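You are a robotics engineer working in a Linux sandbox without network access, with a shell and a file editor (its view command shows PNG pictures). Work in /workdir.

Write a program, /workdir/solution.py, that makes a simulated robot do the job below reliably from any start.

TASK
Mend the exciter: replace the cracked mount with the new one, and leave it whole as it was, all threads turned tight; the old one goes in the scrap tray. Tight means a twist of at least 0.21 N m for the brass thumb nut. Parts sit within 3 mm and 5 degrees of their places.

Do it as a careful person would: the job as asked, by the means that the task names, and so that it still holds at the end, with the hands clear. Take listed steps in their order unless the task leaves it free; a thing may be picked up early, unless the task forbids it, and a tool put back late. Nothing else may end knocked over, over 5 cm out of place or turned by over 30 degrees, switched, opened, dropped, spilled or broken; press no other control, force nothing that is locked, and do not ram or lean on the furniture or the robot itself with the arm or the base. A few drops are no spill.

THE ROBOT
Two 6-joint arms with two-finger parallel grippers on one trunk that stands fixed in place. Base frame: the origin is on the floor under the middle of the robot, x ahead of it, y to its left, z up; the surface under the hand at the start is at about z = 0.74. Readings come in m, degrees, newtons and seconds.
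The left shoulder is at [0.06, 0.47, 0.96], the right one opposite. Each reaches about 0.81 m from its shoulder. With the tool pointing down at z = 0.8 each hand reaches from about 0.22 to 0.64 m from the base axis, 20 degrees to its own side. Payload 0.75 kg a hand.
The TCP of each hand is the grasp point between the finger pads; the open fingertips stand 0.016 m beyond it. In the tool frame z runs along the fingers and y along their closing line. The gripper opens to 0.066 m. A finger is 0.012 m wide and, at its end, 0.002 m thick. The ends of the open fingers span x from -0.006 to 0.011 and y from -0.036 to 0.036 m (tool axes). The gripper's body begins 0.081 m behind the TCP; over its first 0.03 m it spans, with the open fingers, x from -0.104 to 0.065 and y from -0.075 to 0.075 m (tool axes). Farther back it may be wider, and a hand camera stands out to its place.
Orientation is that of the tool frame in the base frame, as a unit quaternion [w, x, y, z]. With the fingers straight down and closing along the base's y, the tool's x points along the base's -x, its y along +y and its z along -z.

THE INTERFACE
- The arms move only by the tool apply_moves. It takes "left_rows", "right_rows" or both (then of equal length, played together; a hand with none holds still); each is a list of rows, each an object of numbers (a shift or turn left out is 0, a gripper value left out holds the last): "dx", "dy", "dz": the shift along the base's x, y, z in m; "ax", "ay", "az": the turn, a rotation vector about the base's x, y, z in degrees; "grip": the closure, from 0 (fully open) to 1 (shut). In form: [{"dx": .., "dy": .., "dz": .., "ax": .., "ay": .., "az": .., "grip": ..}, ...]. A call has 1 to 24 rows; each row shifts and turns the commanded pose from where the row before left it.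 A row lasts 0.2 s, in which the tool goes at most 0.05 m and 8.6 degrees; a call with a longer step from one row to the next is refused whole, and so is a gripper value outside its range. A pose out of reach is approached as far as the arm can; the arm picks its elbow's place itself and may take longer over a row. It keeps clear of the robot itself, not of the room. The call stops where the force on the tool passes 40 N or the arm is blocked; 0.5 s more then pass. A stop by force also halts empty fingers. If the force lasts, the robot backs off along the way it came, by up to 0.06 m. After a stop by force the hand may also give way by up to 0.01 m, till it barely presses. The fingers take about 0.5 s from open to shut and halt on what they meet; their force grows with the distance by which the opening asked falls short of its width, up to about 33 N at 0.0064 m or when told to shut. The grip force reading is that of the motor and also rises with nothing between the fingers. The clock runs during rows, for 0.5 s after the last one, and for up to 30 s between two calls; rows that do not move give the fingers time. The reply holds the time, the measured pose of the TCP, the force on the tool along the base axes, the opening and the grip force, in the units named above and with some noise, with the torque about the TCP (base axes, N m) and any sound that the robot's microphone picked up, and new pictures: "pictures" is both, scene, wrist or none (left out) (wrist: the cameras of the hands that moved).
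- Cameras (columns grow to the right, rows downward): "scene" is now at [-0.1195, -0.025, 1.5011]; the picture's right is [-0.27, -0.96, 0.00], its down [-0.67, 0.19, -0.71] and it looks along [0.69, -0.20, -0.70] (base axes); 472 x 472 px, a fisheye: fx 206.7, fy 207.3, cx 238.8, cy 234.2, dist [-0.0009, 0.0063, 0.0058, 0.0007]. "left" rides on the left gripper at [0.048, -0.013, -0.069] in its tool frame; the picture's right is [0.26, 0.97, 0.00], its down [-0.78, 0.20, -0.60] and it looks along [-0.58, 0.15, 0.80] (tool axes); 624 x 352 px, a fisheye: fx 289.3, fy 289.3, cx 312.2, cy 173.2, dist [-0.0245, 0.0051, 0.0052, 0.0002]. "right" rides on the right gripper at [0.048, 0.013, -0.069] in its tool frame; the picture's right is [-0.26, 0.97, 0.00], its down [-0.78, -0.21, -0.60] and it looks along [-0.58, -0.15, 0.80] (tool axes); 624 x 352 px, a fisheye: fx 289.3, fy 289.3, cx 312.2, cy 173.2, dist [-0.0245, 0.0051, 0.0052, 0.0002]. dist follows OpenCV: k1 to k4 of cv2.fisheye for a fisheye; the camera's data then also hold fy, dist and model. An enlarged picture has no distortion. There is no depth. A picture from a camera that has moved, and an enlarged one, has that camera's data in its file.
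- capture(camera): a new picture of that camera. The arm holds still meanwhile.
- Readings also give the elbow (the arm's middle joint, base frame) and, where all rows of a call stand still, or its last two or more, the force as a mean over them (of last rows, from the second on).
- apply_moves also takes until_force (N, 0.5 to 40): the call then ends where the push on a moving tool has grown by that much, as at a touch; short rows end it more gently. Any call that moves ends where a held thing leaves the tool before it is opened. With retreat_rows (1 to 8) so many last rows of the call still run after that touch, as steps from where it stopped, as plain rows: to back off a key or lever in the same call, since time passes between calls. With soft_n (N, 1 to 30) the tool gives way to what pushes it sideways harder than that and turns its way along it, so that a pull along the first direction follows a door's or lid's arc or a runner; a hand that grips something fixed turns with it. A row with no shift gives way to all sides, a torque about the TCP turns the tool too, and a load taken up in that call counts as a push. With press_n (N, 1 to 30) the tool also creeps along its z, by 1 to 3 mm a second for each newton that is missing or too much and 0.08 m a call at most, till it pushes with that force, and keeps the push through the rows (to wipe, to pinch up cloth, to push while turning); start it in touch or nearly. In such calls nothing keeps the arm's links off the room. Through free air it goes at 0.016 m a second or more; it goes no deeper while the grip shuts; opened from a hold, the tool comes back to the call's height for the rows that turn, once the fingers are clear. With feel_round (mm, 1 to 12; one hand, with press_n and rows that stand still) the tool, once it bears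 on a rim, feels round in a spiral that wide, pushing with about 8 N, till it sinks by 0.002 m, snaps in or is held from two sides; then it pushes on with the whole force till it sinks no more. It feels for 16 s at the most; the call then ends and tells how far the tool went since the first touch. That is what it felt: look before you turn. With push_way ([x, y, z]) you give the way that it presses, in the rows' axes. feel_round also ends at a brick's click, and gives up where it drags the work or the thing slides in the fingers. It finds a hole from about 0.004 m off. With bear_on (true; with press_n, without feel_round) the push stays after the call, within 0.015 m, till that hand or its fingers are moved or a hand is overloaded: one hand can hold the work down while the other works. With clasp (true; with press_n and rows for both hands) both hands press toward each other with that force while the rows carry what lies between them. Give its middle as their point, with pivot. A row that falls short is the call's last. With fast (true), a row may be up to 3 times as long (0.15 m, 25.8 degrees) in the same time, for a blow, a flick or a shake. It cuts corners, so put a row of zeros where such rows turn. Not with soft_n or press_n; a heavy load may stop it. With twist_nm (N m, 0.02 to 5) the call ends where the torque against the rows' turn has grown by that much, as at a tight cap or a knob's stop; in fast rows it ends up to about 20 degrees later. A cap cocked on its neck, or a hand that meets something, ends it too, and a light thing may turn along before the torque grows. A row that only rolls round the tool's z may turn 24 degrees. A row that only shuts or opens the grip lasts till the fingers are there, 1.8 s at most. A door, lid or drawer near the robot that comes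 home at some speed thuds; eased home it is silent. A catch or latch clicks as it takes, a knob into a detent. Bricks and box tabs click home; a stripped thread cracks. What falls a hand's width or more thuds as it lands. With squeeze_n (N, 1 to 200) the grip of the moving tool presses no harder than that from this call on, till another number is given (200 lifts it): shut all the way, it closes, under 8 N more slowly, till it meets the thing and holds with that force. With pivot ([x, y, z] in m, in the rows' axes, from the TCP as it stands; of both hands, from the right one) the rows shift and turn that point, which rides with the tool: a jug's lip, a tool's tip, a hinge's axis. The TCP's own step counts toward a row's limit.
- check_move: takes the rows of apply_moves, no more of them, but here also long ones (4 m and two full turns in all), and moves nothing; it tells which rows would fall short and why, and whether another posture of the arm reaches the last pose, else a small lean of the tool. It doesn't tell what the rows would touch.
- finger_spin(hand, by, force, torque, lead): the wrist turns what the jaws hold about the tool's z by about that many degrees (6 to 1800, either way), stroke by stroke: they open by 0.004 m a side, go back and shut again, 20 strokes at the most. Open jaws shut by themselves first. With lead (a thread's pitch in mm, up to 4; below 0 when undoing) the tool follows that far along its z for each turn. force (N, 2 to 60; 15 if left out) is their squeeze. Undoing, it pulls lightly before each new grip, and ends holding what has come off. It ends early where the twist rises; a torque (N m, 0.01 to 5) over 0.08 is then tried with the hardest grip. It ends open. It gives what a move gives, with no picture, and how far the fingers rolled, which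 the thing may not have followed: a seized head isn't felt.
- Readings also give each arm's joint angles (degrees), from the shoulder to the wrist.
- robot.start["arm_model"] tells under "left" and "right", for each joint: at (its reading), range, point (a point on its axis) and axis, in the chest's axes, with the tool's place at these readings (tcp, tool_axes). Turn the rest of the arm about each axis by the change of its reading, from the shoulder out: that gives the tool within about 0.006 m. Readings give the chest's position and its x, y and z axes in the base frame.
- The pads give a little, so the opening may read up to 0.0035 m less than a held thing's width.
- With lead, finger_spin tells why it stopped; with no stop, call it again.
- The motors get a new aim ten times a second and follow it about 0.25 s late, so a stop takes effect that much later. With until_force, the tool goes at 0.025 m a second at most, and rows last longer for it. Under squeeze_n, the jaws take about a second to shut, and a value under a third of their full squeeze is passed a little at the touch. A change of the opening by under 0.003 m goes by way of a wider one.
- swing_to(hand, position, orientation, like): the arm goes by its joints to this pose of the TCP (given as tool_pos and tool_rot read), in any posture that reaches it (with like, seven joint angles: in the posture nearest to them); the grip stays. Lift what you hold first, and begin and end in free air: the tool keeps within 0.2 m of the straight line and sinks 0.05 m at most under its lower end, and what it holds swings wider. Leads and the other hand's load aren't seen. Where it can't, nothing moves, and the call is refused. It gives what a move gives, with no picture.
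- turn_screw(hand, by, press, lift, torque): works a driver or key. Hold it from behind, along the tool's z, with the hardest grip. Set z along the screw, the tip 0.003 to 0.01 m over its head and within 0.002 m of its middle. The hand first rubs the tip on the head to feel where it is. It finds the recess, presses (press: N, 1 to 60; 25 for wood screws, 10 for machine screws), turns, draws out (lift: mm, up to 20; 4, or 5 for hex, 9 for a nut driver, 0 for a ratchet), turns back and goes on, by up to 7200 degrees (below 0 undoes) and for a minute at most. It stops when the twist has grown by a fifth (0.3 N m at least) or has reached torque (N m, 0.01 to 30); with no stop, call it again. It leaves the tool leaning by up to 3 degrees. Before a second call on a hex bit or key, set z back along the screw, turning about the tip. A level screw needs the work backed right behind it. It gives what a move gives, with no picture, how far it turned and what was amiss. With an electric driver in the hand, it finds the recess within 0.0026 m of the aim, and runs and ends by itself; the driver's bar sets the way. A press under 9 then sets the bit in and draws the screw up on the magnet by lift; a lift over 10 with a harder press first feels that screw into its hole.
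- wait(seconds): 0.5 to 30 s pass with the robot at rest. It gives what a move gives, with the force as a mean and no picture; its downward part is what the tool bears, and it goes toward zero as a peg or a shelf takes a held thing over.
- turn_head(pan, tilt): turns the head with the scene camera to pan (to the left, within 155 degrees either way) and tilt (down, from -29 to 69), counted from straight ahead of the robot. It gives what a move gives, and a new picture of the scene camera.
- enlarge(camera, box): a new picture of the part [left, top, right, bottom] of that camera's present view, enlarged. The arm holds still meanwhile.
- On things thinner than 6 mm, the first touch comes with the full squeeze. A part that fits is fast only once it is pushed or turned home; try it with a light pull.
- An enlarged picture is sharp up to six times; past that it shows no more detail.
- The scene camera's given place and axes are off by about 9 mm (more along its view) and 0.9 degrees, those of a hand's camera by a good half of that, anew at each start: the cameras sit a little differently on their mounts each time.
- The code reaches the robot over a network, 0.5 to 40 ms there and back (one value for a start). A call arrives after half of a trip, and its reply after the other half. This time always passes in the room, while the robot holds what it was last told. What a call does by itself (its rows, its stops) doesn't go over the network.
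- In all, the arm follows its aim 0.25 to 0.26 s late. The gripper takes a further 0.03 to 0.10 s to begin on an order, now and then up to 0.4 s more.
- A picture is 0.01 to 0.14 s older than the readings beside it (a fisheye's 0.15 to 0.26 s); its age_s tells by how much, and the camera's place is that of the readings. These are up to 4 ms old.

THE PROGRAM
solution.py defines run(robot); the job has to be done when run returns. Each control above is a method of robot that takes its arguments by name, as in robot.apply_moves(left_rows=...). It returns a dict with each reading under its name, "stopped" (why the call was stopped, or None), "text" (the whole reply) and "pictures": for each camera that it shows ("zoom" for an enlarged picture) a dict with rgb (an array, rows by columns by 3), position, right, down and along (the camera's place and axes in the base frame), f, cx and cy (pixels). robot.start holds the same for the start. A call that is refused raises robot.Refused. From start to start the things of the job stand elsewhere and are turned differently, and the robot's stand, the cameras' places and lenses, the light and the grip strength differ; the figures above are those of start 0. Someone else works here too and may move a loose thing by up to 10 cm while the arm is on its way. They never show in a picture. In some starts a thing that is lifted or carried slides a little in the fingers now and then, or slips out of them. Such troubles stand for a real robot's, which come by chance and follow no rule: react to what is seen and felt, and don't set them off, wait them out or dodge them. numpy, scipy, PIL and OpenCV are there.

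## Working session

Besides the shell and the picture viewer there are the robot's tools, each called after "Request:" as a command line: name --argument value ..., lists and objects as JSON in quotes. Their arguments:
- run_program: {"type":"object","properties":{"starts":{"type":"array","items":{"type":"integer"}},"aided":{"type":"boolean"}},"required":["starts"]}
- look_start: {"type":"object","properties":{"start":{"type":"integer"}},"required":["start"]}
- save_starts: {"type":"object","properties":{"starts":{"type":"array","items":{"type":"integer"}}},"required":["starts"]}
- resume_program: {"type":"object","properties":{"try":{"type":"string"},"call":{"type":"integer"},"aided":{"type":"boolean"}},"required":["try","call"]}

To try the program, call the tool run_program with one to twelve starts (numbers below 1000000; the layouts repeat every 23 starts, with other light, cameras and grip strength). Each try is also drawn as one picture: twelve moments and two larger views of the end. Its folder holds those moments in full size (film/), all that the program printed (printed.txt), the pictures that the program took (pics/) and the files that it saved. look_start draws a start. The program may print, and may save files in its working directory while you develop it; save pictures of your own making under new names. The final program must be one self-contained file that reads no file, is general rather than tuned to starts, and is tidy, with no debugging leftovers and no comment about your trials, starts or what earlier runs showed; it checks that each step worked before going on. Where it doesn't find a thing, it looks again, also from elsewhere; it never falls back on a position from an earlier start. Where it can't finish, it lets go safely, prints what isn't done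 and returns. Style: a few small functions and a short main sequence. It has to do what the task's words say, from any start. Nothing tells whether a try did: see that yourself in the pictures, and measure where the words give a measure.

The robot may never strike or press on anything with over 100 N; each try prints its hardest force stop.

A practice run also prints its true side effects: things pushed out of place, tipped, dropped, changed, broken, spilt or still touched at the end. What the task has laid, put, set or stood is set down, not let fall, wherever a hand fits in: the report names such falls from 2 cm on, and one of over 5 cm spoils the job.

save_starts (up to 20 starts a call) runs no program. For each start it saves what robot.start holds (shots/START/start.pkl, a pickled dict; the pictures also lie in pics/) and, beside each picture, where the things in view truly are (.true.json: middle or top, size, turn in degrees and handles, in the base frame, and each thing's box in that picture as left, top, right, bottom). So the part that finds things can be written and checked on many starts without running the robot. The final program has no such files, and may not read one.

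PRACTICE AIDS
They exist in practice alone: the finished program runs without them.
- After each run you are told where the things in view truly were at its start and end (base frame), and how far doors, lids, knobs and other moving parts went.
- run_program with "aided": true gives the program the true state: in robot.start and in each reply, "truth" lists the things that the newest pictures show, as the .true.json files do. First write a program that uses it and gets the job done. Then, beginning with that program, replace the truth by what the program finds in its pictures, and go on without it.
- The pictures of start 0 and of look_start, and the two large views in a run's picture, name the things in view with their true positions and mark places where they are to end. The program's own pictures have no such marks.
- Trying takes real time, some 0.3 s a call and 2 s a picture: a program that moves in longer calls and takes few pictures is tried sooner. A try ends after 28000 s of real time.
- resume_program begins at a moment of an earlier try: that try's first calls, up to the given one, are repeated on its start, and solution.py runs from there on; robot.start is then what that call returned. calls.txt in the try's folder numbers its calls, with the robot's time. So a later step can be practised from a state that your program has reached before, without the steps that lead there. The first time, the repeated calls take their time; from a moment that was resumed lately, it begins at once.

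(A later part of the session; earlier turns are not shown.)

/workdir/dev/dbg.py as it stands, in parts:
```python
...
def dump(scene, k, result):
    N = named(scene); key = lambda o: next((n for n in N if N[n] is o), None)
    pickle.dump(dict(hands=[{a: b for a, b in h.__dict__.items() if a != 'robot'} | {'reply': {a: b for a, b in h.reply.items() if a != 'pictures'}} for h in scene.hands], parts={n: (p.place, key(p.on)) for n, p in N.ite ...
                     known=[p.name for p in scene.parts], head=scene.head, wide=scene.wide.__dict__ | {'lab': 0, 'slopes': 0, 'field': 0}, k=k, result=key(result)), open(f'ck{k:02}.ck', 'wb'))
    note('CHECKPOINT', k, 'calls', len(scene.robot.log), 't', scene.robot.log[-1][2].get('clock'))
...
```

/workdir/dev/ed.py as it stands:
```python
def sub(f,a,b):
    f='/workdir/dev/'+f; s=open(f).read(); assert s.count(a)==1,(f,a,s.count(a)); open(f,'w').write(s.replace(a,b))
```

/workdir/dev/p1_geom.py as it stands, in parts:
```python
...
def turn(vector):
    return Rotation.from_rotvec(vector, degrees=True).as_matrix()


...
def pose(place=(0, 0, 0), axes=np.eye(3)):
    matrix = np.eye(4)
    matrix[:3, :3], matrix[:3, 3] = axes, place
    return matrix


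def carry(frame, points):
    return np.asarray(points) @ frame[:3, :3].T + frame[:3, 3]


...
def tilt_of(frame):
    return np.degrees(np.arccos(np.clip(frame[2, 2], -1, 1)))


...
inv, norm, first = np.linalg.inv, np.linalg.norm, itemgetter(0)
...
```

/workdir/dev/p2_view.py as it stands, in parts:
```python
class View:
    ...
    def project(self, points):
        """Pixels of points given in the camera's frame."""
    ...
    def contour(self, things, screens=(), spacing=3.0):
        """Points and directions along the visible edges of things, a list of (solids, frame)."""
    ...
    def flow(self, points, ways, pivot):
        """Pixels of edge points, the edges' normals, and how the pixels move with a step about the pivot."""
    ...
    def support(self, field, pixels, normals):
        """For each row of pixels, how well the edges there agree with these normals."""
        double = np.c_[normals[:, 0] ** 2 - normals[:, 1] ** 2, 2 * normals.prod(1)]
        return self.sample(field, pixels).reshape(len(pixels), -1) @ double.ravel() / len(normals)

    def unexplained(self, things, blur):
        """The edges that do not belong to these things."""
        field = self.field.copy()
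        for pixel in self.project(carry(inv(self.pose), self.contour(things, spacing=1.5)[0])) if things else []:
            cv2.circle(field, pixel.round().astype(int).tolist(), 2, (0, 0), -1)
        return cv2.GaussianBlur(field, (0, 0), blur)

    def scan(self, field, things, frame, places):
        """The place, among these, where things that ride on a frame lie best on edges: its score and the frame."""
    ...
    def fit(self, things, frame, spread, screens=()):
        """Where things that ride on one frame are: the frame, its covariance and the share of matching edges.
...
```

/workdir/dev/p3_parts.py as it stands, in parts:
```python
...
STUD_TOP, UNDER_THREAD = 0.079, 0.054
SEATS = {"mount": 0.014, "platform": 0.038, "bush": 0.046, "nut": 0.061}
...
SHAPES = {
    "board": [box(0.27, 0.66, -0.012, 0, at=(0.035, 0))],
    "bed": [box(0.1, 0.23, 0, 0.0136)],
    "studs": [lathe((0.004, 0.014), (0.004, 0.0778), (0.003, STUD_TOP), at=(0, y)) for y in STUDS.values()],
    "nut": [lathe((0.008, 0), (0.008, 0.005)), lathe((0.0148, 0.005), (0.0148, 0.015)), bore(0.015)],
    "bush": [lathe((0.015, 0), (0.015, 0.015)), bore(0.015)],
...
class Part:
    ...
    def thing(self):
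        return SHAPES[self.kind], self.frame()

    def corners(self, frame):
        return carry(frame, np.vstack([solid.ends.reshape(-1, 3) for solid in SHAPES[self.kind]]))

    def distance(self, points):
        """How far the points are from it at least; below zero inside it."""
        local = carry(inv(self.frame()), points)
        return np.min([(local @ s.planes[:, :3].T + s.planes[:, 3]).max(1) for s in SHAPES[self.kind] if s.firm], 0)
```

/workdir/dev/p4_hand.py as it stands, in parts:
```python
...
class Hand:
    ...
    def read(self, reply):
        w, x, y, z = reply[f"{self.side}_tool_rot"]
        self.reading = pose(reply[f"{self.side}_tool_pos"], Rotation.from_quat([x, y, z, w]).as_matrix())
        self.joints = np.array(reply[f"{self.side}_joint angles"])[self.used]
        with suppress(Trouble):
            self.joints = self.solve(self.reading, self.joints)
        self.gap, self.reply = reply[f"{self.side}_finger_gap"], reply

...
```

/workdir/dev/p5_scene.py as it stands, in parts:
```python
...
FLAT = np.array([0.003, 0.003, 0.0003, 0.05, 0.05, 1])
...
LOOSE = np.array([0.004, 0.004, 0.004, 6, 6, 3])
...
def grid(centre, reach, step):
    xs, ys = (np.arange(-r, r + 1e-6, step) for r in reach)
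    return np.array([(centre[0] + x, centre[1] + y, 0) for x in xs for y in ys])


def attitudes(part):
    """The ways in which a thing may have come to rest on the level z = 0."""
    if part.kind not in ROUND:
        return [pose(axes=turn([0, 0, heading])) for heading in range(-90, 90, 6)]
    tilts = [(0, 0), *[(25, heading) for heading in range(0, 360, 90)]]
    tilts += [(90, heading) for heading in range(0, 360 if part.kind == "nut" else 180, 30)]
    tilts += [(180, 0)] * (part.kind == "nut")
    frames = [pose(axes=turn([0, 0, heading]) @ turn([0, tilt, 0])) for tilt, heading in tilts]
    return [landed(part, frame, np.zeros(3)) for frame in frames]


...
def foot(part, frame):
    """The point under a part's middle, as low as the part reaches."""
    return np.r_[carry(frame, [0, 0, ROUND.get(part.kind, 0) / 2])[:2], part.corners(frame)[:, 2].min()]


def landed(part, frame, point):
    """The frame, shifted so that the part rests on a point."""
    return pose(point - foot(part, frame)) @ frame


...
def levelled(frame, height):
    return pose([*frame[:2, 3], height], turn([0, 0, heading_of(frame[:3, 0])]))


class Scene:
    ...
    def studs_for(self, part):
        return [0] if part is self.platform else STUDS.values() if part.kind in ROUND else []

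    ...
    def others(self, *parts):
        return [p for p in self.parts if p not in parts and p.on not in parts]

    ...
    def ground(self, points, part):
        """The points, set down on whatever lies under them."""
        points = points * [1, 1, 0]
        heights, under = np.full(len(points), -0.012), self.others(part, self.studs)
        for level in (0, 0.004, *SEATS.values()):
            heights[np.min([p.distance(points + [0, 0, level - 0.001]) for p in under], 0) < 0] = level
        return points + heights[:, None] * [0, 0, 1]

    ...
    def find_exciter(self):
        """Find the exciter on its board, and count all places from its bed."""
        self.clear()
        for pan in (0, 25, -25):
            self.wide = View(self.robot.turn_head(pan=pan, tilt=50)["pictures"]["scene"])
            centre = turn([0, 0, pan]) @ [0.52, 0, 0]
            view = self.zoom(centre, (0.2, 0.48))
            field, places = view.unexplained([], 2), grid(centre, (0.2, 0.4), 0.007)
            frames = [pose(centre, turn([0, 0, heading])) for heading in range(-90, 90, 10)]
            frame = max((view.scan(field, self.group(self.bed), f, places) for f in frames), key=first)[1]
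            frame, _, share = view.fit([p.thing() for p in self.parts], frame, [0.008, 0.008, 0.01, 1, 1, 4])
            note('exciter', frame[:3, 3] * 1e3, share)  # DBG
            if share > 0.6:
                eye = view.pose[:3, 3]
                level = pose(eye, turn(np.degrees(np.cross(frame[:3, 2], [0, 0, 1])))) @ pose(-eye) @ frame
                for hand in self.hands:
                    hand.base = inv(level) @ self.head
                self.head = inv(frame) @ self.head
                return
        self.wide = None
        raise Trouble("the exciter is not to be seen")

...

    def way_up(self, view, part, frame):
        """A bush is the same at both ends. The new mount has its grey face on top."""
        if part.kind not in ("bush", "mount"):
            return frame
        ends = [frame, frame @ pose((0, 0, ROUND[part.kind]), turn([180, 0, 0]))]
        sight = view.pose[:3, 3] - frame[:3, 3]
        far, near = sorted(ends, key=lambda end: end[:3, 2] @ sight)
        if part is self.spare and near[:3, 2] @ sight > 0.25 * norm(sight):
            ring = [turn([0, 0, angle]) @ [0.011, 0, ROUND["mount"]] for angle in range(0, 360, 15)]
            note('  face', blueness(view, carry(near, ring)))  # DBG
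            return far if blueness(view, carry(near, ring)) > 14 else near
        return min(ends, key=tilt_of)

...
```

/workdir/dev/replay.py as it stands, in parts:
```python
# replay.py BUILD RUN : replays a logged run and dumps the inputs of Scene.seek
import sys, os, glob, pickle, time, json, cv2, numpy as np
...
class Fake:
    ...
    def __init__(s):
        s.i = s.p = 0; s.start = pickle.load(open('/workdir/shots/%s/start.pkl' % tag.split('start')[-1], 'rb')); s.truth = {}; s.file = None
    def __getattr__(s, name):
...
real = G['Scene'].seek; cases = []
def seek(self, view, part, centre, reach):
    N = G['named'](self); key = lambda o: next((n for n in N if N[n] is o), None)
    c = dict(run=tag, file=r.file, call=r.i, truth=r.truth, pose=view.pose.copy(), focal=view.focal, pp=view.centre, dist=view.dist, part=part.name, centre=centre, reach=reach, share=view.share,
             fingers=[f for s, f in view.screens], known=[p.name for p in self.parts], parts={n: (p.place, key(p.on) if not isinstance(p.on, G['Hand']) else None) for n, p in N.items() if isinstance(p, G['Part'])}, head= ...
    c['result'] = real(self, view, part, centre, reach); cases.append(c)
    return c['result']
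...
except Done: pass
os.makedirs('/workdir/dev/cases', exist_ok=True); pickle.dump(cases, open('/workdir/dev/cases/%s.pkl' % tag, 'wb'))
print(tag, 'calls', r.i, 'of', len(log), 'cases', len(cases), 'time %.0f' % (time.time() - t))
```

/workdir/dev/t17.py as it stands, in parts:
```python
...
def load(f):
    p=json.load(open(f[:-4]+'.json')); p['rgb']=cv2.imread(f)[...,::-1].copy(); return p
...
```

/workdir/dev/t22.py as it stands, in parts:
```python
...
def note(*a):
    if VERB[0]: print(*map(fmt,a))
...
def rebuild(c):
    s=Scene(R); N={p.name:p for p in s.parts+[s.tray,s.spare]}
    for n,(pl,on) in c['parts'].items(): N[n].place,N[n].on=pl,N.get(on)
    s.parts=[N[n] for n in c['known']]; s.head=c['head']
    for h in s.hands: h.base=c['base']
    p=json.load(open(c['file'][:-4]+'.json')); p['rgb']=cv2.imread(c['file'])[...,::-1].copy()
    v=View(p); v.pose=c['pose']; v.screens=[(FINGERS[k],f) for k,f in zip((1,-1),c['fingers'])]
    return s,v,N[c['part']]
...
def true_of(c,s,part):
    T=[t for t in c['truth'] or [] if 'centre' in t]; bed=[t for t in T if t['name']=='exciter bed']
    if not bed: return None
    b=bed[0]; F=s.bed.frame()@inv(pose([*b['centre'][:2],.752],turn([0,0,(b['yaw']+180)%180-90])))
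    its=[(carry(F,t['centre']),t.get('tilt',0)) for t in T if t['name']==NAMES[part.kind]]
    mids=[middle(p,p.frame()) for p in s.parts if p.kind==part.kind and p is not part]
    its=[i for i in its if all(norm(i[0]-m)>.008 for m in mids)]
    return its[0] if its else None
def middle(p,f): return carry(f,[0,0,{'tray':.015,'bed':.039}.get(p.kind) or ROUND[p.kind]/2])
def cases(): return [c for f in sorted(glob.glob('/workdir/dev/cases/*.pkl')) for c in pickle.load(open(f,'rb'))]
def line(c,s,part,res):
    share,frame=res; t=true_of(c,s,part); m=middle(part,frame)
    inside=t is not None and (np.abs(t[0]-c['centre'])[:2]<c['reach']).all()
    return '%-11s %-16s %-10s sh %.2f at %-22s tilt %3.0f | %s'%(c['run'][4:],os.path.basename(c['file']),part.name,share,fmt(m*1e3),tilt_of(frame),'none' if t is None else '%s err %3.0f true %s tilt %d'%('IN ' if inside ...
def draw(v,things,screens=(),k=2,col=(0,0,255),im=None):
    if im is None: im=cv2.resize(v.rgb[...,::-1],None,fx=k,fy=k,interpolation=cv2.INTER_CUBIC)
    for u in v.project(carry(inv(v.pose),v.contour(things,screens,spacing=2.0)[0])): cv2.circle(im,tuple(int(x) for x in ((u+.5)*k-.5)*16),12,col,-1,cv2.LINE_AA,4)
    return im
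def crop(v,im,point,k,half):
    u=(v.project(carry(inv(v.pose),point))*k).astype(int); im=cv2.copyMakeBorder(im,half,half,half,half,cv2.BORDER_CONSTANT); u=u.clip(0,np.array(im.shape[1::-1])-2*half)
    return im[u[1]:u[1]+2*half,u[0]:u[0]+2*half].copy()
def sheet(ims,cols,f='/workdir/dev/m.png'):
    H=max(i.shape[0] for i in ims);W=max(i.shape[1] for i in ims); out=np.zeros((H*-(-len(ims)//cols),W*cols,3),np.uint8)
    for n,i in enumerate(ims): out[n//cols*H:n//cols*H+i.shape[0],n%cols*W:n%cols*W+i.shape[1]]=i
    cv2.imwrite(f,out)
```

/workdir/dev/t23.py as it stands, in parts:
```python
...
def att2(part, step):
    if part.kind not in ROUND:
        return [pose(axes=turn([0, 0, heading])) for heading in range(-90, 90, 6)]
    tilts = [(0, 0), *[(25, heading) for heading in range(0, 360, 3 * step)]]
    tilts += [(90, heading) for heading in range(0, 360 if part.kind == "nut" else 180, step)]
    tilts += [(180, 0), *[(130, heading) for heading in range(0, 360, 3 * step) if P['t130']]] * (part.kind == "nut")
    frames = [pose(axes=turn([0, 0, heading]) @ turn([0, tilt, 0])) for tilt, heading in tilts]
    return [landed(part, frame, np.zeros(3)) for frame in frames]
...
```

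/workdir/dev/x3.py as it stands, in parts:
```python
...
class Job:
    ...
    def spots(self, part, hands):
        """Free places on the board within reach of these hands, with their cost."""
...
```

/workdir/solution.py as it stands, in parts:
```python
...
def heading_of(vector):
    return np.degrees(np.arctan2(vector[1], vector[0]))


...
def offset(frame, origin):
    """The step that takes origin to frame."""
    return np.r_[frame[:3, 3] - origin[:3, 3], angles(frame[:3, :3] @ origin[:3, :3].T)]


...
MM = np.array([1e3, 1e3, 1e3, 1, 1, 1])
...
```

```bash
cd /workdir/dev; cat replay.out | tail -2; cat > t25.py <<'EOF'
exec(open('/workdir/dev/t23.py').read())
def scores_of(self, field, things, frame, places):
    points, ways = self.contour([(solids, frame @ place) for solids, place in things])
    if len(points) < 12: return np.zeros(len(places))
    points, ways = points[::len(points) // 70 + 1], ways[::len(points) // 70 + 1]
    shifts = places - frame[:3, 3] * [1, 1, 0]
    pixels = self.project(carry(inv(self.pose), points + shifts[:, None]))
    return self.support(field, pixels, self.flow(points, ways, frame[:3, 3])[1])
def cands(self, view, part, centre, reach):
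    known, group = [p.thing() for p in self.others(part)] + view.screens, self.group(part)
    coarse, fine = (view.unexplained(known, max(.8,view.focal[0] * blur / norm(view.pose[:3, 3] - centre))) for blur in (0.002, .0006))
    stacked = [(0, y, z) for y in self.studs_for(part) for z in np.arange(SEATS["mount"], STUD_TOP + 0.002, 0.003)]
    places = self.ground(grid(centre, reach, 0.003), part)
    places = places[np.min([p.distance(places + [0, 0, 0.008]) for p in self.others(part)], 0) > 0.005]
    places = np.vstack([places, *map(self.on_bed, stacked)])
    places, out = places[(np.abs(places - centre)[:, :2] < np.add(reach, 0.002)).all(1)], []
    scores=np.max([scores_of(view,coarse,group,pose(centre)@f,places) for f in att2(part,60)],0); guesses=[]
    for k in range(4):
        spot=places[scores.argmax()]; cs=scores.max(); scores[norm(places-spot,axis=1)<.02]=0
        near=grid(spot,(.012,.012),.001)+[0,0,spot[2]]
        guesses += [(*view.scan(fine, group, pose(spot*[1,1,0]) @ frame, near),k,cs) for frame in att2(part,15)]
    for rank,(score, guess,k,cs) in enumerate(sorted(guesses, key=first,reverse=True)[:10]):
        frame, _, share = view.fit(group, guess, LOOSE/2, known)
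        if not 8 < tilt_of(frame) < 172:
            low = part.corners(frame).mean(0) * [1, 1, 0]
            level = self.ground(low[None], part)[0]
            flat = levelled(frame, frame[2, 3]) @ pose(axes=turn([180 * (tilt_of(frame) > 90), 0, 0]))
            if abs(part.corners(flat)[:, 2].min() - level[2]) < 0.005:
                flat = landed(part, flat, np.r_[flat[:2, 3], level[2]])
            frame, _, share = view.fit(group, flat, FLAT, known)
        pts,ways=view.contour([(solids, frame @ place) for solids, place in group], known); edges=len(pts)
        whole=len(view.contour([(solids, frame @ place) for solids, place in group])[0])
        sup=0
        if edges>=12:
            px,n,_=view.flow(pts,ways,frame[:3,3]); sup=view.support(fine,px[None],n)[0]
        out.append(dict(rank=rank,score=score,spot=k,coarse=cs,frame=frame,share=share,edges=edges,whole=whole,sup=sup,guess=guess))
    return out
if __name__=='__main__':
    k=int(sys.argv[1]); res={}; C=cases(); n=0
    for i,c in enumerate(C):
        if c['part'] in('tray','bed'): continue
        s,v,part=rebuild(c); t=true_of(c,s,part); inside=t is not None and (np.abs(t[0]-c['centre'])[:2]<c['reach']).all()
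        if not inside and c['result'][0]<.5 and i%4: continue
        n+=1
        if n%2!=k: continue
        res[i]=cands(s,v,part,c['centre'],c['reach']); pickle.dump(res,open('cand%d.pkl'%k,'wb'))
EOF
export OMP_NUM_THREADS=1; sleep 100; cat replay.out | tail -2; (timeout 470 python t25.py 0 & timeout 470 python t25.py 1; wait); python -c "
import pickle
print([ (len(r),max(r)) for r in (pickle.load(open('/workdir/dev/cand%d.pkl'%k,'rb')) for k in (0,1))])"
```

```text
043_start5 calls 175 of 189 cases 7 time 86
043_start0 calls 501 of 501 cases 16 time 216
043_start0 calls 501 of 501 cases 16 time 216
043_start11 calls 149 of 163 cases 6 time 134
[(91, 316), (84, 288)]
```

```bash
cd /workdir/dev; cat replay.out | tail -1; mkdir -p cases2; mv cases/043_start6.pkl cases2/; cat > t26.py <<'EOF'
exec(open('/workdir/dev/t22.py').read())
C=cases(); R_={}
for k in (0,1): R_.update(pickle.load(open('cand%d.pkl'%k,'rb')))
rows=[]
for i in sorted(R_):
    c=C[i]; s,v,part=rebuild(c); t=true_of(c,s,part); inside=t is not None and (np.abs(t[0]-c['centre'])[:2]<np.add(c['reach'],.01)).all()
    for d in R_[i]:
        f=d['frame']; e=norm(middle(part,f)-t[0]) if t else 1; dt=min(abs(tilt_of(f)-t[1]),180 if part.kind=='nut' else abs(180-tilt_of(f)-t[1])) if t else 99
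        d['err'],d['dt'],d['tilt'],d['mid']=e*1e3,dt,tilt_of(f),middle(part,f)*1e3
        d['kind']='right' if e<.0038 and dt<15 else 'near' if e<.012 else 'wrong'
        co=part.corners(f); d['gap']=1e3*min([p.distance(co).min() for p in s.others(part,s.studs)]+[co[:,2].min()+.012])
    rows.append((i,c['run'][9:],os.path.basename(c['file'])[:-4],part.kind,inside,t,R_[i]))
pickle.dump(rows,open('rows.pkl','wb'))
EOF
python t26.py; cat > t27.py <<'EOF'
import pickle,numpy as np,collections
rows=pickle.load(open('/workdir/dev/rows.pkl','rb')); np.set_printoptions(precision=0,suppress=True)
def ev(name,f,top=10,spots=4):
    n=collections.Counter()
    for i,run,file,kind,inside,t,D in rows:
        if not inside: continue
        D=[d for d in D if d['spot']<spots][:top]
        if D: n[max(D,key=f)['kind']]+=1; n['avail']+=any(d['kind']=='right' for d in D)
    print(name,top,spots,dict(sorted(n.items())))
if __name__=='__main__':
    for top in (3,5,7,10):
        for o in (.45,.35,.25): ev('sh-%.2f*edges'%o,lambda d:(d['share']-o)*d['edges'],top)
    for sp in (1,2,3): ev('.35',lambda d:(d['share']-.35)*d['edges'],6,sp)
    ev('score',lambda d:d['score']); ev('sup',lambda d:d['sup']); ev('share',lambda d:d['share'])
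    for o in (0,.1,.2,.3): ev('(sup-%.1f)*edges'%o,lambda d:(d['sup']-o)*d['edges'],6)
    for o in (0,.3,.5,.7): ev('(sup+share-%.1f)*edges'%o,lambda d:(d['sup']+d['share']-o)*d['edges'],6)
    for o in (0,.5,1): ev('sup*share*edges^%.1f'%o,lambda d:d['sup']*d['share']*d['edges']**o,6)
    for o in (0,.5,1): ev('score*share*edges^%.1f'%o,lambda d:d['score']*d['share']*d['edges']**o,6)
EOF
python t27.py
```

```text
043_start6 calls 534 of 534 cases 22 time 393
sh-0.45*edges 3 4 {'avail': 97, 'near': 23, 'right': 85, 'wrong': 5}
sh-0.35*edges 3 4 {'avail': 97, 'near': 20, 'right': 88, 'wrong': 5}
sh-0.25*edges 3 4 {'avail': 97, 'near': 16, 'right': 92, 'wrong': 5}
sh-0.45*edges 5 4 {'avail': 102, 'near': 20, 'right': 87, 'wrong': 6}
sh-0.35*edges 5 4 {'avail': 102, 'near': 15, 'right': 92, 'wrong': 6}
sh-0.25*edges 5 4 {'avail': 102, 'near': 11, 'right': 96, 'wrong': 6}
sh-0.45*edges 7 4 {'avail': 102, 'near': 20, 'right': 86, 'wrong': 7}
sh-0.35*edges 7 4 {'avail': 102, 'near': 15, 'right': 92, 'wrong': 6}
sh-0.25*edges 7 4 {'avail': 102, 'near': 11, 'right': 96, 'wrong': 6}
sh-0.45*edges 10 4 {'avail': 103, 'near': 20, 'right': 86, 'wrong': 7}
sh-0.35*edges 10 4 {'avail': 103, 'near': 16, 'right': 91, 'wrong': 6}
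sh-0.25*edges 10 4 {'avail': 103, 'near': 13, 'right': 95, 'wrong': 5}
.35 6 1 {'avail': 85, 'near': 22, 'right': 76, 'wrong': 10}
.35 6 2 {'avail': 94, 'near': 20, 'right': 83, 'wrong': 9}
.35 6 3 {'avail': 99, 'near': 16, 'right': 89, 'wrong': 8}
score 10 4 {'avail': 103, 'near': 33, 'right': 74, 'wrong': 6}
sup 10 4 {'avail': 103, 'near': 30, 'right': 77, 'wrong': 6}
share 10 4 {'avail': 103, 'near': 42, 'right': 65, 'wrong': 6}
(sup-0.0)*edges 6 4 {'avail': 102, 'near': 16, 'right': 93, 'wrong': 4}
(sup-0.1)*edges 6 4 {'avail': 102, 'near': 13, 'right': 96, 'wrong': 4}
(sup-0.2)*edges 6 4 {'avail': 102, 'near': 15, 'right': 94, 'wrong': 4}
(sup-0.3)*edges 6 4 {'avail': 102, 'near': 21, 'right': 88, 'wrong': 4}
(sup+share-0.0)*edges 6 4 {'avail': 102, 'near': 13, 'right': 96, 'wrong': 4}
(sup+share-0.3)*edges 6 4 {'avail': 102, 'near': 10, 'right': 99, 'wrong': 4}
(sup+share-0.5)*edges 6 4 {'avail': 102, 'near': 11, 'right': 97, 'wrong': 5}
(sup+share-0.7)*edges 6 4 {'avail': 102, 'near': 13, 'right': 94, 'wrong': 6}
sup*share*edges^0.0 6 4 {'avail': 102, 'near': 34, 'right': 73, 'wrong': 6}
sup*share*edges^0.5 6 4 {'avail': 102, 'near': 17, 'right': 90, 'wrong': 6}
sup*share*edges^1.0 6 4 {'avail': 102, 'near': 13, 'right': 95, 'wrong': 5}
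score*share*edges^0.0 6 4 {'avail': 102, 'near': 32, 'right': 76, 'wrong': 5}
score*share*edges^0.5 6 4 {'avail': 102, 'near': 15, 'right': 92, 'wrong': 6}
score*share*edges^1.0 6 4 {'avail': 102, 'near': 9, 'right': 99, 'wrong': 5}
```

```bash
cd /workdir/dev; python - <<'EOF'
exec(open('/workdir/dev/t27.py').read().split("if __name__")[0])
W=[]
for i,run,file,kind,inside,t,D in rows:
    d=max(D[:6],key=lambda d:d['score']*d['share']*d['edges']); W.append((d['share']*d['score'],i,run,file,kind,inside,d))
for q,i,run,file,kind,inside,d in sorted(W,key=lambda w:w[0]):
    if (d['kind']=='right' and (q<.36 or d['share']<.66)) or (d['kind']!='right' and (q>.17 or d['share']>.58)):
        print('%3d %-3s %-10s %-5s %s %-5s q %.2f sh %.2f sc %.2f sup %.2f vis %3d/%3d gap %4.1f spot %d'%(i,run,file,kind,'IN ' if inside else 'out',d['kind'],q,d['share'],d['score'],d['sup'],d['edges'],d['whole'],d['gap'],d['spot']),d['mid'],round(d['tilt']),'err %.0f dt %.0f'%(d['err'],d['dt']))
print(len(W),sum(w[-1]['kind']=='right' for w in W))
EOF
```

```text
296 3   348_left   nut   out wrong q 0.13 sh 0.73 sc 0.18 sup 0.05 vis  22/ 24 gap -3.0 spot 2 [-110.  298.    4.] 89 err 334 dt 91
220 2   304_right  nut   out wrong q 0.17 sh 0.64 sc 0.27 sup 0.24 vis  39/ 52 gap -1.5 spot 1 [  21. -203.   15.] 24 err 364 dt 24
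 10 0   416_zoom   nut   out wrong q 0.18 sh 0.46 sc 0.39 sup 0.32 vis  54/ 54 gap  3.1 spot 0 [176. 275.  10.] 25 err 601 dt 25
 23 1   201_zoom   nut   IN  near  q 0.18 sh 0.44 sc 0.40 sup 0.45 vis  59/ 67 gap -0.6 spot 1 [ 19. -44.  56.] 25 err 7 dt 102
284 3   312_zoom   nut   out wrong q 0.18 sh 0.49 sc 0.36 sup 0.34 vis  50/ 50 gap  3.2 spot 0 [176. 273.  10.] 25 err 1000 dt 99
276 3   291_zoom   nut   out wrong q 0.18 sh 0.50 sc 0.36 sup 0.36 vis  52/ 52 gap  3.4 spot 3 [176. 273.  11.] 25 err 483 dt 155
201 2   230_right  nut   out wrong q 0.18 sh 0.51 sc 0.35 sup 0.22 vis  49/ 68 gap -0.8 spot 2 [ -53. -183.   19.] 91 err 309 dt 91
219 2   301_right  nut   out wrong q 0.18 sh 0.54 sc 0.34 sup 0.41 vis  40/ 58 gap -1.4 spot 1 [  26. -287.   11.] 25 err 437 dt 25
 99 13  546_zoom   mount IN  right q 0.19 sh 0.32 sc 0.59 sup 0.53 vis  68/ 69 gap -0.8 spot 0 [123.  56.  19.] 91 err 2 dt 1
270 3   272_right  nut   out wrong q 0.19 sh 0.42 sc 0.45 sup 0.34 vis  48/ 51 gap -1.4 spot 1 [  16. -287.   19.] 90 err 348 dt 90
 59 10  378_zoom   nut   IN  wrong q 0.19 sh 0.60 sc 0.31 sup 0.33 vis 253/253 gap -0.9 spot 1 [ 75. 117.   9.] 28 err 37 dt 62
163 16  264_zoom   nut   out wrong q 0.19 sh 0.58 sc 0.33 sup 0.29 vis  41/ 62 gap -1.8 spot 1 [ -78. -259.   11.] 25 err 435 dt 65
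102 13  550_zoom   mount IN  right q 0.19 sh 0.35 sc 0.56 sup 0.54 vis  69/ 69 gap -0.8 spot 0 [123.  56.  19.] 91 err 2 dt 1
127 13  626_left   mount IN  wrong q 0.20 sh 0.57 sc 0.34 sup 0.45 vis  58/ 64 gap  0.1 spot 2 [115.  76.  20.] 89 err 22 dt 1
106 13  562_left   mount IN  near  q 0.20 sh 0.43 sc 0.46 sup 0.47 vis  62/ 62 gap  0.9 spot 0 [118.  56.  21.] 90 err 6 dt 0
 40 10  303_zoom   nut   out wrong q 0.20 sh 0.47 sc 0.42 sup 0.33 vis  49/ 68 gap -1.9 spot 0 [ -80. -234.   10.] 25 err 416 dt 65
115 13  598_left   mount IN  near  q 0.20 sh 0.45 sc 0.45 sup 0.43 vis  67/ 67 gap  0.7 spot 0 [118.  57.  21.] 89 err 6 dt 1
170 16  288_zoom   nut   IN  near  q 0.20 sh 0.57 sc 0.35 sup 0.35 vis  61/ 61 gap -0.0 spot 0 [ 66. 146.  15.] 91 err 7 dt 1
181 16  316_zoom   nut   out wrong q 0.20 sh 0.63 sc 0.32 sup 0.30 vis  42/ 61 gap -1.8 spot 1 [ -78. -259.   11.] 25 err 436 dt 65
162 16  263_zoom   nut   IN  right q 0.20 sh 0.58 sc 0.35 sup 0.29 vis  65/ 65 gap  0.3 spot 0 [ 70. 151.  15.] 90 err 2 dt 0
123 13  613_zoom   mount IN  right q 0.21 sh 0.35 sc 0.59 sup 0.59 vis  67/ 67 gap -0.9 spot 0 [124.  57.  19.] 91 err 2 dt 1
225 2   324_right  nut   out wrong q 0.21 sh 0.71 sc 0.29 sup 0.55 vis  19/ 33 gap -1.4 spot 0 [  21. -203.   15.] 89 err 364 dt 89
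120 13  610_zoom   mount IN  right q 0.21 sh 0.38 sc 0.55 sup 0.53 vis  66/ 68 gap -1.2 spot 3 [123.  57.  19.] 91 err 1 dt 1
136 13  662_left   mount IN  right q 0.22 sh 0.44 sc 0.50 sup 0.47 vis  64/ 66 gap -1.2 spot 1 [122.  56.  19.] 91 err 2 dt 1
293 3   337_right  nut   out wrong q 0.22 sh 0.59 sc 0.38 sup -0.01 vis  19/ 57 gap -9.3 spot 1 [-11. -24.  61.] 91 err 206 dt 89
 88 13  287_zoom   nut   IN  right q 0.22 sh 0.58 sc 0.39 sup 0.35 vis  89/ 89 gap -0.0 spot 3 [-123.   22.    3.] 90 err 2 dt 0
 35 10  288_zoom   nut   out wrong q 0.23 sh 0.55 sc 0.42 sup 0.33 vis  49/ 68 gap -1.9 spot 0 [ -80. -234.   10.] 25 err 416 dt 65
291 3   330_right  nut   out wrong q 0.23 sh 0.51 sc 0.46 sup 0.48 vis  71/ 77 gap -0.4 spot 3 [  -4. -186.   19.] 89 err 261 dt 91
116 13  601_left   mount IN  near  q 0.24 sh 0.47 sc 0.52 sup 0.63 vis  70/ 70 gap  0.8 spot 0 [120.  57.  21.] 90 err 5 dt 0
180 16  315_zoom   nut   IN  right q 0.25 sh 0.69 sc 0.36 sup 0.36 vis  64/ 64 gap  0.1 spot 0 [ 70. 150.  15.] 90 err 2 dt 0
179 16  314_zoom   nut   IN  right q 0.26 sh 0.63 sc 0.41 sup 0.36 vis  66/ 66 gap  0.3 spot 0 [ 70. 150.  15.] 90 err 2 dt 0
169 16  287_zoom   nut   IN  right q 0.26 sh 0.65 sc 0.40 sup 0.41 vis  68/ 68 gap  0.2 spot 3 [ 70. 150.  15.] 90 err 1 dt 0
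168 16  281_left   nut   IN  right q 0.27 sh 0.65 sc 0.42 sup 0.46 vis 116/116 gap  0.2 spot 0 [ 71. 151.  15.] 89 err 1 dt 1
164 16  265_zoom   nut   IN  right q 0.30 sh 0.67 sc 0.44 sup 0.45 vis  64/ 64 gap  0.1 spot 0 [ 70. 150.  15.] 90 err 1 dt 0
137 13  665_left   mount IN  right q 0.30 sh 0.53 sc 0.56 sup 0.63 vis  67/ 69 gap -0.8 spot 2 [124.  56.  19.] 90 err 1 dt 0
182 16  317_zoom   nut   IN  right q 0.30 sh 0.68 sc 0.45 sup 0.42 vis  65/ 65 gap  0.1 spot 0 [ 70. 150.  15.] 90 err 2 dt 0
161 16  262_zoom   nut   IN  right q 0.31 sh 0.66 sc 0.47 sup 0.46 vis  64/ 64 gap  0.5 spot 1 [ 70. 150.  15.] 90 err 2 dt 0
 92 13  314_right  nut   IN  right q 0.31 sh 0.58 sc 0.54 sup 0.53 vis 161/161 gap  0.0 spot 0 [  80. -300.    8.] 180 err 2 dt 0
172 16  290_zoom   nut   IN  right q 0.31 sh 0.70 sc 0.45 sup 0.44 vis  65/ 65 gap  0.1 spot 0 [ 70. 150.  15.] 90 err 1 dt 0
 20 1   198_zoom   nut   IN  wrong q 0.31 sh 0.81 sc 0.38 sup 0.48 vis  35/ 63 gap -2.1 spot 1 [ 62. -44.  11.] 25 err 70 dt 102
128 13  629_left   mount IN  right q 0.32 sh 0.60 sc 0.53 sup 0.53 vis  65/ 65 gap -0.5 spot 0 [123.  56.  20.] 90 err 2 dt 0
 91 13  291_zoom   nut   IN  near  q 0.32 sh 0.71 sc 0.45 sup 0.41 vis  70/ 70 gap -0.0 spot 0 [-118.   22.    3.] 90 err 4 dt 0
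 97 13  477_zoom   bush  IN  right q 0.32 sh 0.75 sc 0.43 sup 0.66 vis  37/ 65 gap -0.0 spot 1 [  46. -255.    7.] 0 err 1 dt 0
 68 10  398_left   nut   IN  near  q 0.32 sh 0.70 sc 0.46 sup 0.48 vis  62/ 64 gap -0.4 spot 0 [ 81. 153.  14.] 90 err 5 dt 0
 65 10  389_left   nut   IN  right q 0.33 sh 0.71 sc 0.46 sup 0.47 vis  71/ 71 gap  0.1 spot 1 [ 75. 153.  15.] 89 err 1 dt 1
 66 10  392_left   nut   IN  right q 0.33 sh 0.63 sc 0.52 sup 0.50 vis  73/ 73 gap -0.0 spot 0 [ 75. 154.  15.] 89 err 1 dt 1
 43 10  311_left   nut   IN  right q 0.33 sh 0.71 sc 0.47 sup 0.49 vis  70/ 71 gap -0.5 spot 2 [ 75. 153.  14.] 89 err 1 dt 1
 45 10  317_left   nut   IN  right q 0.34 sh 0.69 sc 0.49 sup 0.47 vis  74/ 74 gap -0.2 spot 0 [ 75. 153.  15.] 89 err 1 dt 1
 42 10  308_left   nut   IN  right q 0.34 sh 0.69 sc 0.50 sup 0.47 vis  72/ 72 gap -0.2 spot 1 [ 75. 153.  15.] 89 err 1 dt 1
 64 10  386_left   nut   IN  right q 0.35 sh 0.70 sc 0.50 sup 0.48 vis  74/ 74 gap -0.2 spot 2 [ 76. 154.  15.] 89 err 1 dt 1
316 7   187_right  nut   IN  right q 0.35 sh 0.59 sc 0.60 sup 0.55 vis  78/ 78 gap -0.1 spot 1 [  86. -243.   15.] 90 err 1 dt 0
 67 10  395_left   nut   IN  right q 0.35 sh 0.70 sc 0.51 sup 0.50 vis  76/ 76 gap -0.2 spot 1 [ 76. 153.  15.] 89 err 1 dt 1
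174 16  297_left   nut   IN  right q 0.36 sh 0.76 sc 0.47 sup 0.53 vis  67/ 67 gap -0.1 spot 0 [ 70. 150.  15.] 90 err 1 dt 0
  7 0   392_left   nut   IN  right q 0.41 sh 0.61 sc 0.67 sup 0.68 vis  99/ 99 gap -0.0 spot 0 [-29. 294.   7.] 0 err 2 dt 0
 55 10  362_left   nut   IN  near  q 0.42 sh 0.82 sc 0.52 sup 0.55 vis  58/ 58 gap -0.2 spot 0 [ 80. 152.  15.] 90 err 5 dt 0
175 100
```

```bash
cd /workdir/dev; python - <<'EOF'
exec(open('/workdir/dev/t22.py').read())
C=cases(); rows={r[0]:r for r in pickle.load(open('rows.pkl','rb'))}; ims=[]
for i in (99,106,116,128,137,123,161,162,92,316,7,97):
    c=C[i]; s,v,part=rebuild(c); f=max(rows[i][-1][:6],key=lambda d:d['score']*d['share']*d['edges'])['frame']; k=3
    raw=cv2.resize(v.rgb[...,::-1],None,fx=k,fy=k,interpolation=cv2.INTER_CUBIC)
    a=crop(v,raw,middle(part,f),k,110); b=crop(v,draw(v,[(SHAPES[part.kind],f)],[p.thing() for p in s.others(part)],k=k),middle(part,f),k,110)
    cv2.putText(a,str(i),(3,15),0,.5,(0,255,0),1); ims+=[a,b]
sheet(ims,6)
EOF
```

```text
(no output)
```

View /workdir/dev/m.png

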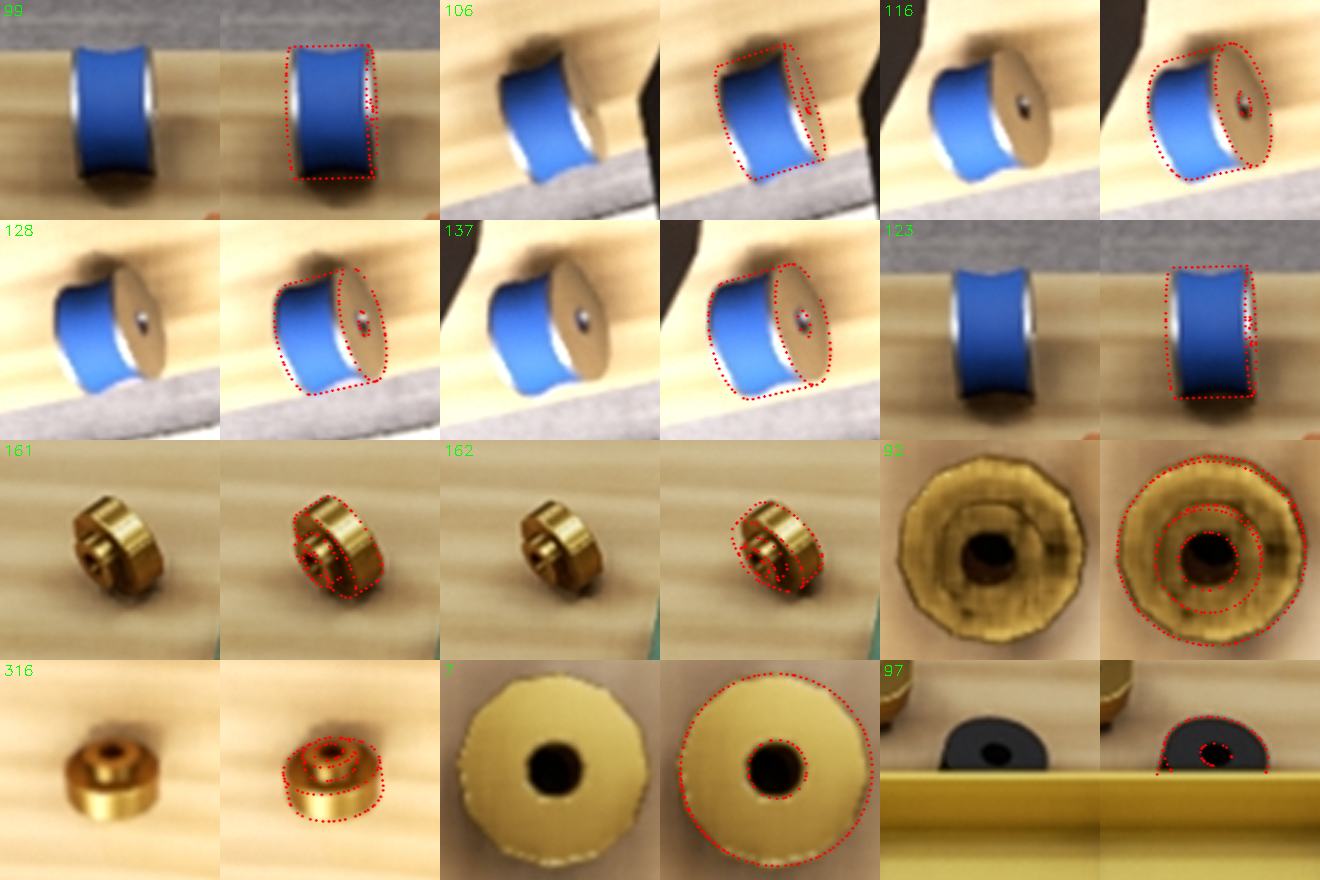

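```bash
cd /workdir/runs; grep -lE "seek platform" 04[0-2]*/notes.txt 03[6-9]*/notes.txt | while read f; do echo $f $(grep -c "seek platform" $f) $(grep -c "seek " $f); done; cat ../dev/ed.py; tail -c 300 ../dev/build042.txt; grep -n "scan(" ../dev/p[0-9]_*.py ../dev/faults.py
```

```text
041_start175/notes.txt 30 55
041_start180/notes.txt 135 160
042_start122/notes.txt 30 85
042_start207/notes.txt 5 45
042_start208/notes.txt 5 255
042_start217/notes.txt 10 35
042_start222/notes.txt 10 25
042_start224/notes.txt 70 90
036_start1/notes.txt 345 360
036_start14/notes.txt 5 25
037_start5/notes.txt 5 20
039_start119/notes.txt 10 25
039_start120/notes.txt 900 940
039_start130/notes.txt 10 25
def sub(f,a,b):
    f='/workdir/dev/'+f; s=open(f).read(); assert s.count(a)==1,(f,a,s.count(a)); open(f,'w').write(s.replace(a,b))
mbda *a: boom('spin'))
wrap('slip_on', None, lambda scene, part, *a: boom('slip_on', part))
wrap('slide_down', None, lambda scene, part, y, heading, height: height != UNDER_THREAD and boom('slide', part))
def _scrap(scene):
    if fire('right'): scene.cracked = scene.mounts[1]
wrap('scrap', _scrap)
../dev/p2_view.py:78:    def scan(self, field, things, frame, places):
../dev/p5_scene.py:224:            frame = max((view.scan(field, self.group(self.bed), f, places) for f in frames), key=first)[1]
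../dev/p5_scene.py:244:        guesses = [view.scan(field, self.group(part), pose(centre) @ frame, places) for frame in attitudes(part)]
```

```bash
cd /workdir/dev; export OMP_NUM_THREADS=1 OPENBLAS_NUM_THREADS=1; python - <<'EOF'
import re
s=open('replay.py').read()
s=s.replace("s.start = pickle.load(open('/workdir/shots/%s/start.pkl' % tag.split('start')[-1], 'rb'))","s.start = pickle.load(open('/workdir/shots/%s/start.pkl' % tag.split('start')[-1], 'rb'))")
open('replay.py','w').write(s)
EOF
ls ../runs/042_start224 | grep -v jpg | tr '\n' ' '; ls ../runs/042_start224/pics | head -8
```

```text
calls.txt ck01.ck ck02.ck ck03.ck ck04.ck ck05.ck ck06.ck ck07.ck ck08.ck ck09.ck ck10.ck ck11.ck ck12.ck ck13.ck ck14.ck ck15.ck ck16.ck ck17.ck film film.png log.pkl notes.txt pics printed.txt solution.py 000_left.json
000_left.png
000_right.json
000_right.png
000_scene.json
000_scene.png
007_scene.json
007_scene.png
```

Request:
save_starts --starts '[122,224,217,222]'

```text
shots/122: start.pkl, pics/000_scene.true.json, pics/000_right.true.json, pics/000_left.true.json
shots/224: start.pkl, pics/000_scene.true.json, pics/000_right.true.json, pics/000_left.true.json
shots/217: start.pkl, pics/000_scene.true.json, pics/000_right.true.json, pics/000_left.true.json
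shots/222: start.pkl, pics/000_scene.true.json, pics/000_right.true.json, pics/000_left.true.json
```

```bash
cd /workdir/dev; export OMP_NUM_THREADS=1 OPENBLAS_NUM_THREADS=1; sed -i "s#'/workdir/dev/cases/%s.pkl'#'/workdir/dev/cases2/%s.pkl'#" replay.py
nohup sh -c 'for s in 122 224 217 222; do python replay.py ../runs/042_start$s/solution.py ../runs/042_start$s | tail -1; done' > replay.out 2>&1 &
python - <<'EOF'
exec(open('/workdir/dev/ed.py').read())
sub('p2_view.py','''    def scan(self, field, things, frame, places):
        """The place, among these, where things that ride on a frame lie best on edges: its score and the frame."""
        points, ways = self.contour([(solids, frame @ place) for solids, place in things])
        if len(points) < 12:
            return 0, frame
        points, ways = points[::len(points) // 70 + 1], ways[::len(points) // 70 + 1]
        shifts = places - frame[:3, 3] * [1, 1, 0]
        pixels = self.project(carry(inv(self.pose), points + shifts[:, None]))
        scores = self.support(field, pixels, self.flow(points, ways, frame[:3, 3])[1])
        return scores.max(), pose(shifts[scores.argmax()]) @ frame
''','''    def scores(self, field, things, frame, shifts):
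        """For each shift of a frame, how well the things that ride on it lie on edges."""
        points, ways = self.contour([(solids, frame @ place) for solids, place in things])
        if len(points) < 12:
            return np.zeros(len(shifts))
        points, ways = points[::len(points) // 70 + 1], ways[::len(points) // 70 + 1]
        pixels = self.project(carry(inv(self.pose), points + shifts[:, None]))
        return self.support(field, pixels, self.flow(points, ways, frame[:3, 3])[1])

    def scan(self, field, things, frame, shifts):
        """The best score among these shifts, and the frame so shifted."""
        scores = self.scores(field, things, frame, shifts)
        return scores.max(), pose(shifts[scores.argmax()]) @ frame
''')
sub('p5_scene.py','''            field, places = view.unexplained([], 2), grid(centre, (0.2, 0.4), 0.007)
            frames = [pose(centre, turn([0, 0, heading])) for heading in range(-90, 90, 10)]
            frame = max((view.scan(field, self.group(self.bed), f, places) for f in frames), key=first)[1]
''','''            field, shifts = view.unexplained([], 2), grid((0, 0), (0.2, 0.4), 0.007)
            frames = [pose(centre, turn([0, 0, heading])) for heading in range(-90, 90, 10)]
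            frame = max((view.scan(field, self.group(self.bed), f, shifts) for f in frames), key=first)[1]
''')
sub('p5_scene.py','''range(-90, 90, 6)]
    tilts = [(0, 0), *[(25, heading) for heading in range(0, 360, 90)]]
    tilts += [(90, heading) for heading in range(0, 360 if part.kind == "nut" else 180, 30)]
''','''range(-90, 90, 2)]
    tilts = [(0, 0), *[(25, heading) for heading in range(0, 360, 45)]]
    tilts += [(90, heading) for heading in range(0, 360 if part.kind == "nut" else 180, 15)]
''')
s=open('/workdir/dev/p5_scene.py').read(); a=s.index('    def seek('); b=s.index('    def way_up(')
s=s[:a]+'''    def guesses(self, view, part, centre, reach):
        """Scored frames for a part in a patch of a picture: every attitude, at each of the likeliest spots."""
        known, scale = [p.thing() for p in self.others(part)], view.focal[0] / norm(view.pose[:3, 3] - centre)
        coarse, fine = (view.unexplained(known + view.screens, max(scale * blur, 0.8)) for blur in (0.002, 0.0006))
        places = self.ground(grid(centre, reach, 0.003), part)
        free = np.min([p.distance(places + [0, 0, 0.008]) for p in self.others(part)], 0) > 0.005
        stacked = [(0, y, z) for y in self.studs_for(part) for z in np.arange(SEATS["mount"], STUD_TOP + 0.002, 0.003)]
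        places = np.vstack([places[free], *map(self.on_bed, stacked)])
        places = places[(np.abs(places - centre)[:, :2] < np.add(reach, 0.002)).all(1)]
        group, frames, nearby = self.group(part), attitudes(part), grid((0, 0), (0.012, 0.012), 0.001)
        scores = np.max([view.scores(coarse, group, pose(centre) @ f, places - centre) for f in frames[::3]], 0)
        for _ in range(4):
            spot = places[scores.argmax()]
            scores[norm(places - spot, axis=1) < 0.02] = 0
            yield from (view.scan(fine, group, pose(spot) @ frame, nearby) for frame in frames)

    def seek(self, view, part, centre, reach):
        """The match for a part that explains most edges in a patch of a picture: how good it is, and its frame."""
        known, group, matches = [p.thing() for p in self.others(part)] + view.screens, self.group(part), []
        for score, guess in sorted(self.guesses(view, part, centre, reach), key=first)[-6:]:
            frame, _, share = view.fit(group, guess, LOOSE / 2, known)
            if not 8 < tilt_of(frame) < 172:
                level = self.ground(foot(part, frame)[None], part)[0]
                flat = levelled(frame, frame[2, 3]) @ pose(axes=turn([180 * (tilt_of(frame) > 90), 0, 0]))
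                if abs(foot(part, flat)[2] - level[2]) < 0.005:
                    flat = landed(part, flat, level)
                frame, _, share = view.fit(group, flat, FLAT, known)
            things = [(solids, frame @ place) for solids, place in group]
            seen, whole = (len(view.contour(things, screens)[0]) for screens in (known, []))
            note('  seek', part.name, score, share, frame[:3, 3] * 1e3, tilt_of(frame), heading_of(frame[:2, 2]), seen, whole)  # DBG
            matches.append((score * share * seen, score * share * seen / (whole + 1), frame))
        return max(matches, key=first)[1:]

'''+s[b:]
open('/workdir/dev/p5_scene.py','w').write(s)
EOF
cat > t28.py <<'EOF'
exec(open('/workdir/dev/t22.py').read())
C=[c for f in sorted(glob.glob('/workdir/dev/'+sys.argv[1])) for c in pickle.load(open(f,'rb'))]
for i,c in enumerate(C):
    if not eval(sys.argv[2]): continue
    s,v,part=rebuild(c); t0=time.time(); r=s.seek(v,part,c['centre'],c['reach']); d=offset(r[1],c['result'][1])*MM
    print(i,'old %.2f'%c['result'][0],line(c,s,part,r).replace('  ',' ').replace('.png',''),'diff %.0f %.0f'%(norm(d[:3]),norm(d[3:])),'%.0fs'%(time.time()-t0),flush=True)
EOF
sed -i "s/NAMES={/NAMES={'platform':'motor platform',/; s/{'tray':.015,'bed':.039}/{'tray':.015,'bed':.039,'platform':.0275}/" t22.py
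timeout 560 python t28.py 'cases/*.pkl' "c['part'] in ('tray','bed') and (i<100 or c['run'].endswith('16'))"
```

```text
0 old 0.47 start0   009_zoom   tray    sh 0.14 at [-71.6 269.9 15.0]   tilt  0 | out err 517 true [-25.0 -245.0 15.0] tilt 0 diff 198 0 11s
1 old 0.93 start0   010_zoom   tray    sh 0.77 at [-25.0 -245.4 15.0]  tilt  0 | IN err  0 true [-25.0 -245.0 15.0] tilt 0 diff 0 0 10s
16 old 0.44 start1   009_zoom   tray    sh 0.21 at [-71.3 105.2 15.1]   tilt  0 | out err 353 true [-23.5 -245.0 15.0] tilt 0 diff 184 15 10s
17 old 0.96 start1   010_zoom   tray    sh 0.81 at [-25.0 -245.2 15.1]  tilt  0 | IN err  2 true [-23.5 -245.0 15.0] tilt 0 diff 0 0 10s
24 old 0.84 start1   203_zoom   bed    sh 0.57 at [0.9 0.4 39.1]     tilt  0 | IN err  1 true [0.5 0.8 39.1] tilt 0 diff 0 0 20s
25 old 0.93 start1   205_zoom   tray    sh 0.80 at [-25.0 -244.9 15.1]  tilt  0 | IN err  1 true [-26.1 -245.2 15.1] tilt 0 diff 0 0 7s
26 old 0.48 start10   009_zoom   tray    sh 0.15 at [-73.7 169.4 15.0]   tilt  0 | none diff 92 91 9s
27 old 0.93 start10   010_zoom   tray    sh 0.79 at [-24.9 -244.5 15.0]  tilt  0 | none diff 0 0 10s
57 old 0.85 start10   377_zoom   bed    sh 0.58 at [2.0 0.2 39.1]     tilt  0 | IN err  1 true [1.5 -0.5 39.1] tilt 0 diff 0 0 17s
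58 old 0.91 start10   378_zoom   tray    sh 0.76 at [-25.0 -244.4 15.0]  tilt  0 | none diff 0 0 4s
75 old 0.52 start11   009_zoom   tray    sh 0.17 at [-173.3 126.9 3.0]   tilt  0 | out err 401 true [-25.0 -245.0 15.0] tilt 0 diff 165 0 7s
76 old 0.97 start11   010_zoom   tray    sh 0.81 at [-25.0 -245.4 15.0]  tilt  0 | IN err  0 true [-25.0 -245.0 15.0] tilt 0 diff 0 0 6s
79 old 0.85 start11   181_zoom   bed    sh 0.55 at [0.8 0.3 39.0]     tilt  0 | IN err  1 true [0.3 0.5 39.0] tilt 0 diff 0 0 11s
80 old 0.91 start11   183_zoom   tray    sh 0.77 at [-25.1 -245.3 15.0]  tilt  0 | IN err  2 true [-23.4 -244.8 15.0] tilt 0 diff 0 0 4s
81 old 0.43 start13   009_zoom   tray    sh 0.16 at [124.1 133.9 15.0]   tilt  0 | out err 407 true [-25.0 -245.0 15.0] tilt 0 diff 18 12 6s
82 old 0.96 start13   010_zoom   tray    sh 0.79 at [-25.0 -245.0 15.1]  tilt  0 | IN err  0 true [-25.0 -245.0 15.0] tilt 0 diff 0 0 6s
154 old 0.47 start16   009_zoom   tray    sh 0.15 at [-35.8 99.5 29.0]   tilt  0 | out err 345 true [-26.5 -245.1 15.0] tilt 0 diff 3 0 5s
155 old 0.93 start16   010_zoom   tray    sh 0.76 at [-24.9 -245.2 15.0]  tilt  0 | IN err  2 true [-26.5 -245.1 15.0] tilt 0 diff 0 0 6s
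176 old 0.85 start16   312_zoom   bed    sh 0.59 at [3.1 -0.6 39.1]    tilt  0 | IN err  1 true [2.4 -0.5 39.6] tilt 0 diff 0 0 11s
177 old 0.85 start16   313_zoom   tray    sh 0.71 at [-25.0 -244.9 15.0]  tilt  0 | IN err  1 true [-24.2 -244.7 15.1] tilt 0 diff 0 0 5s
```

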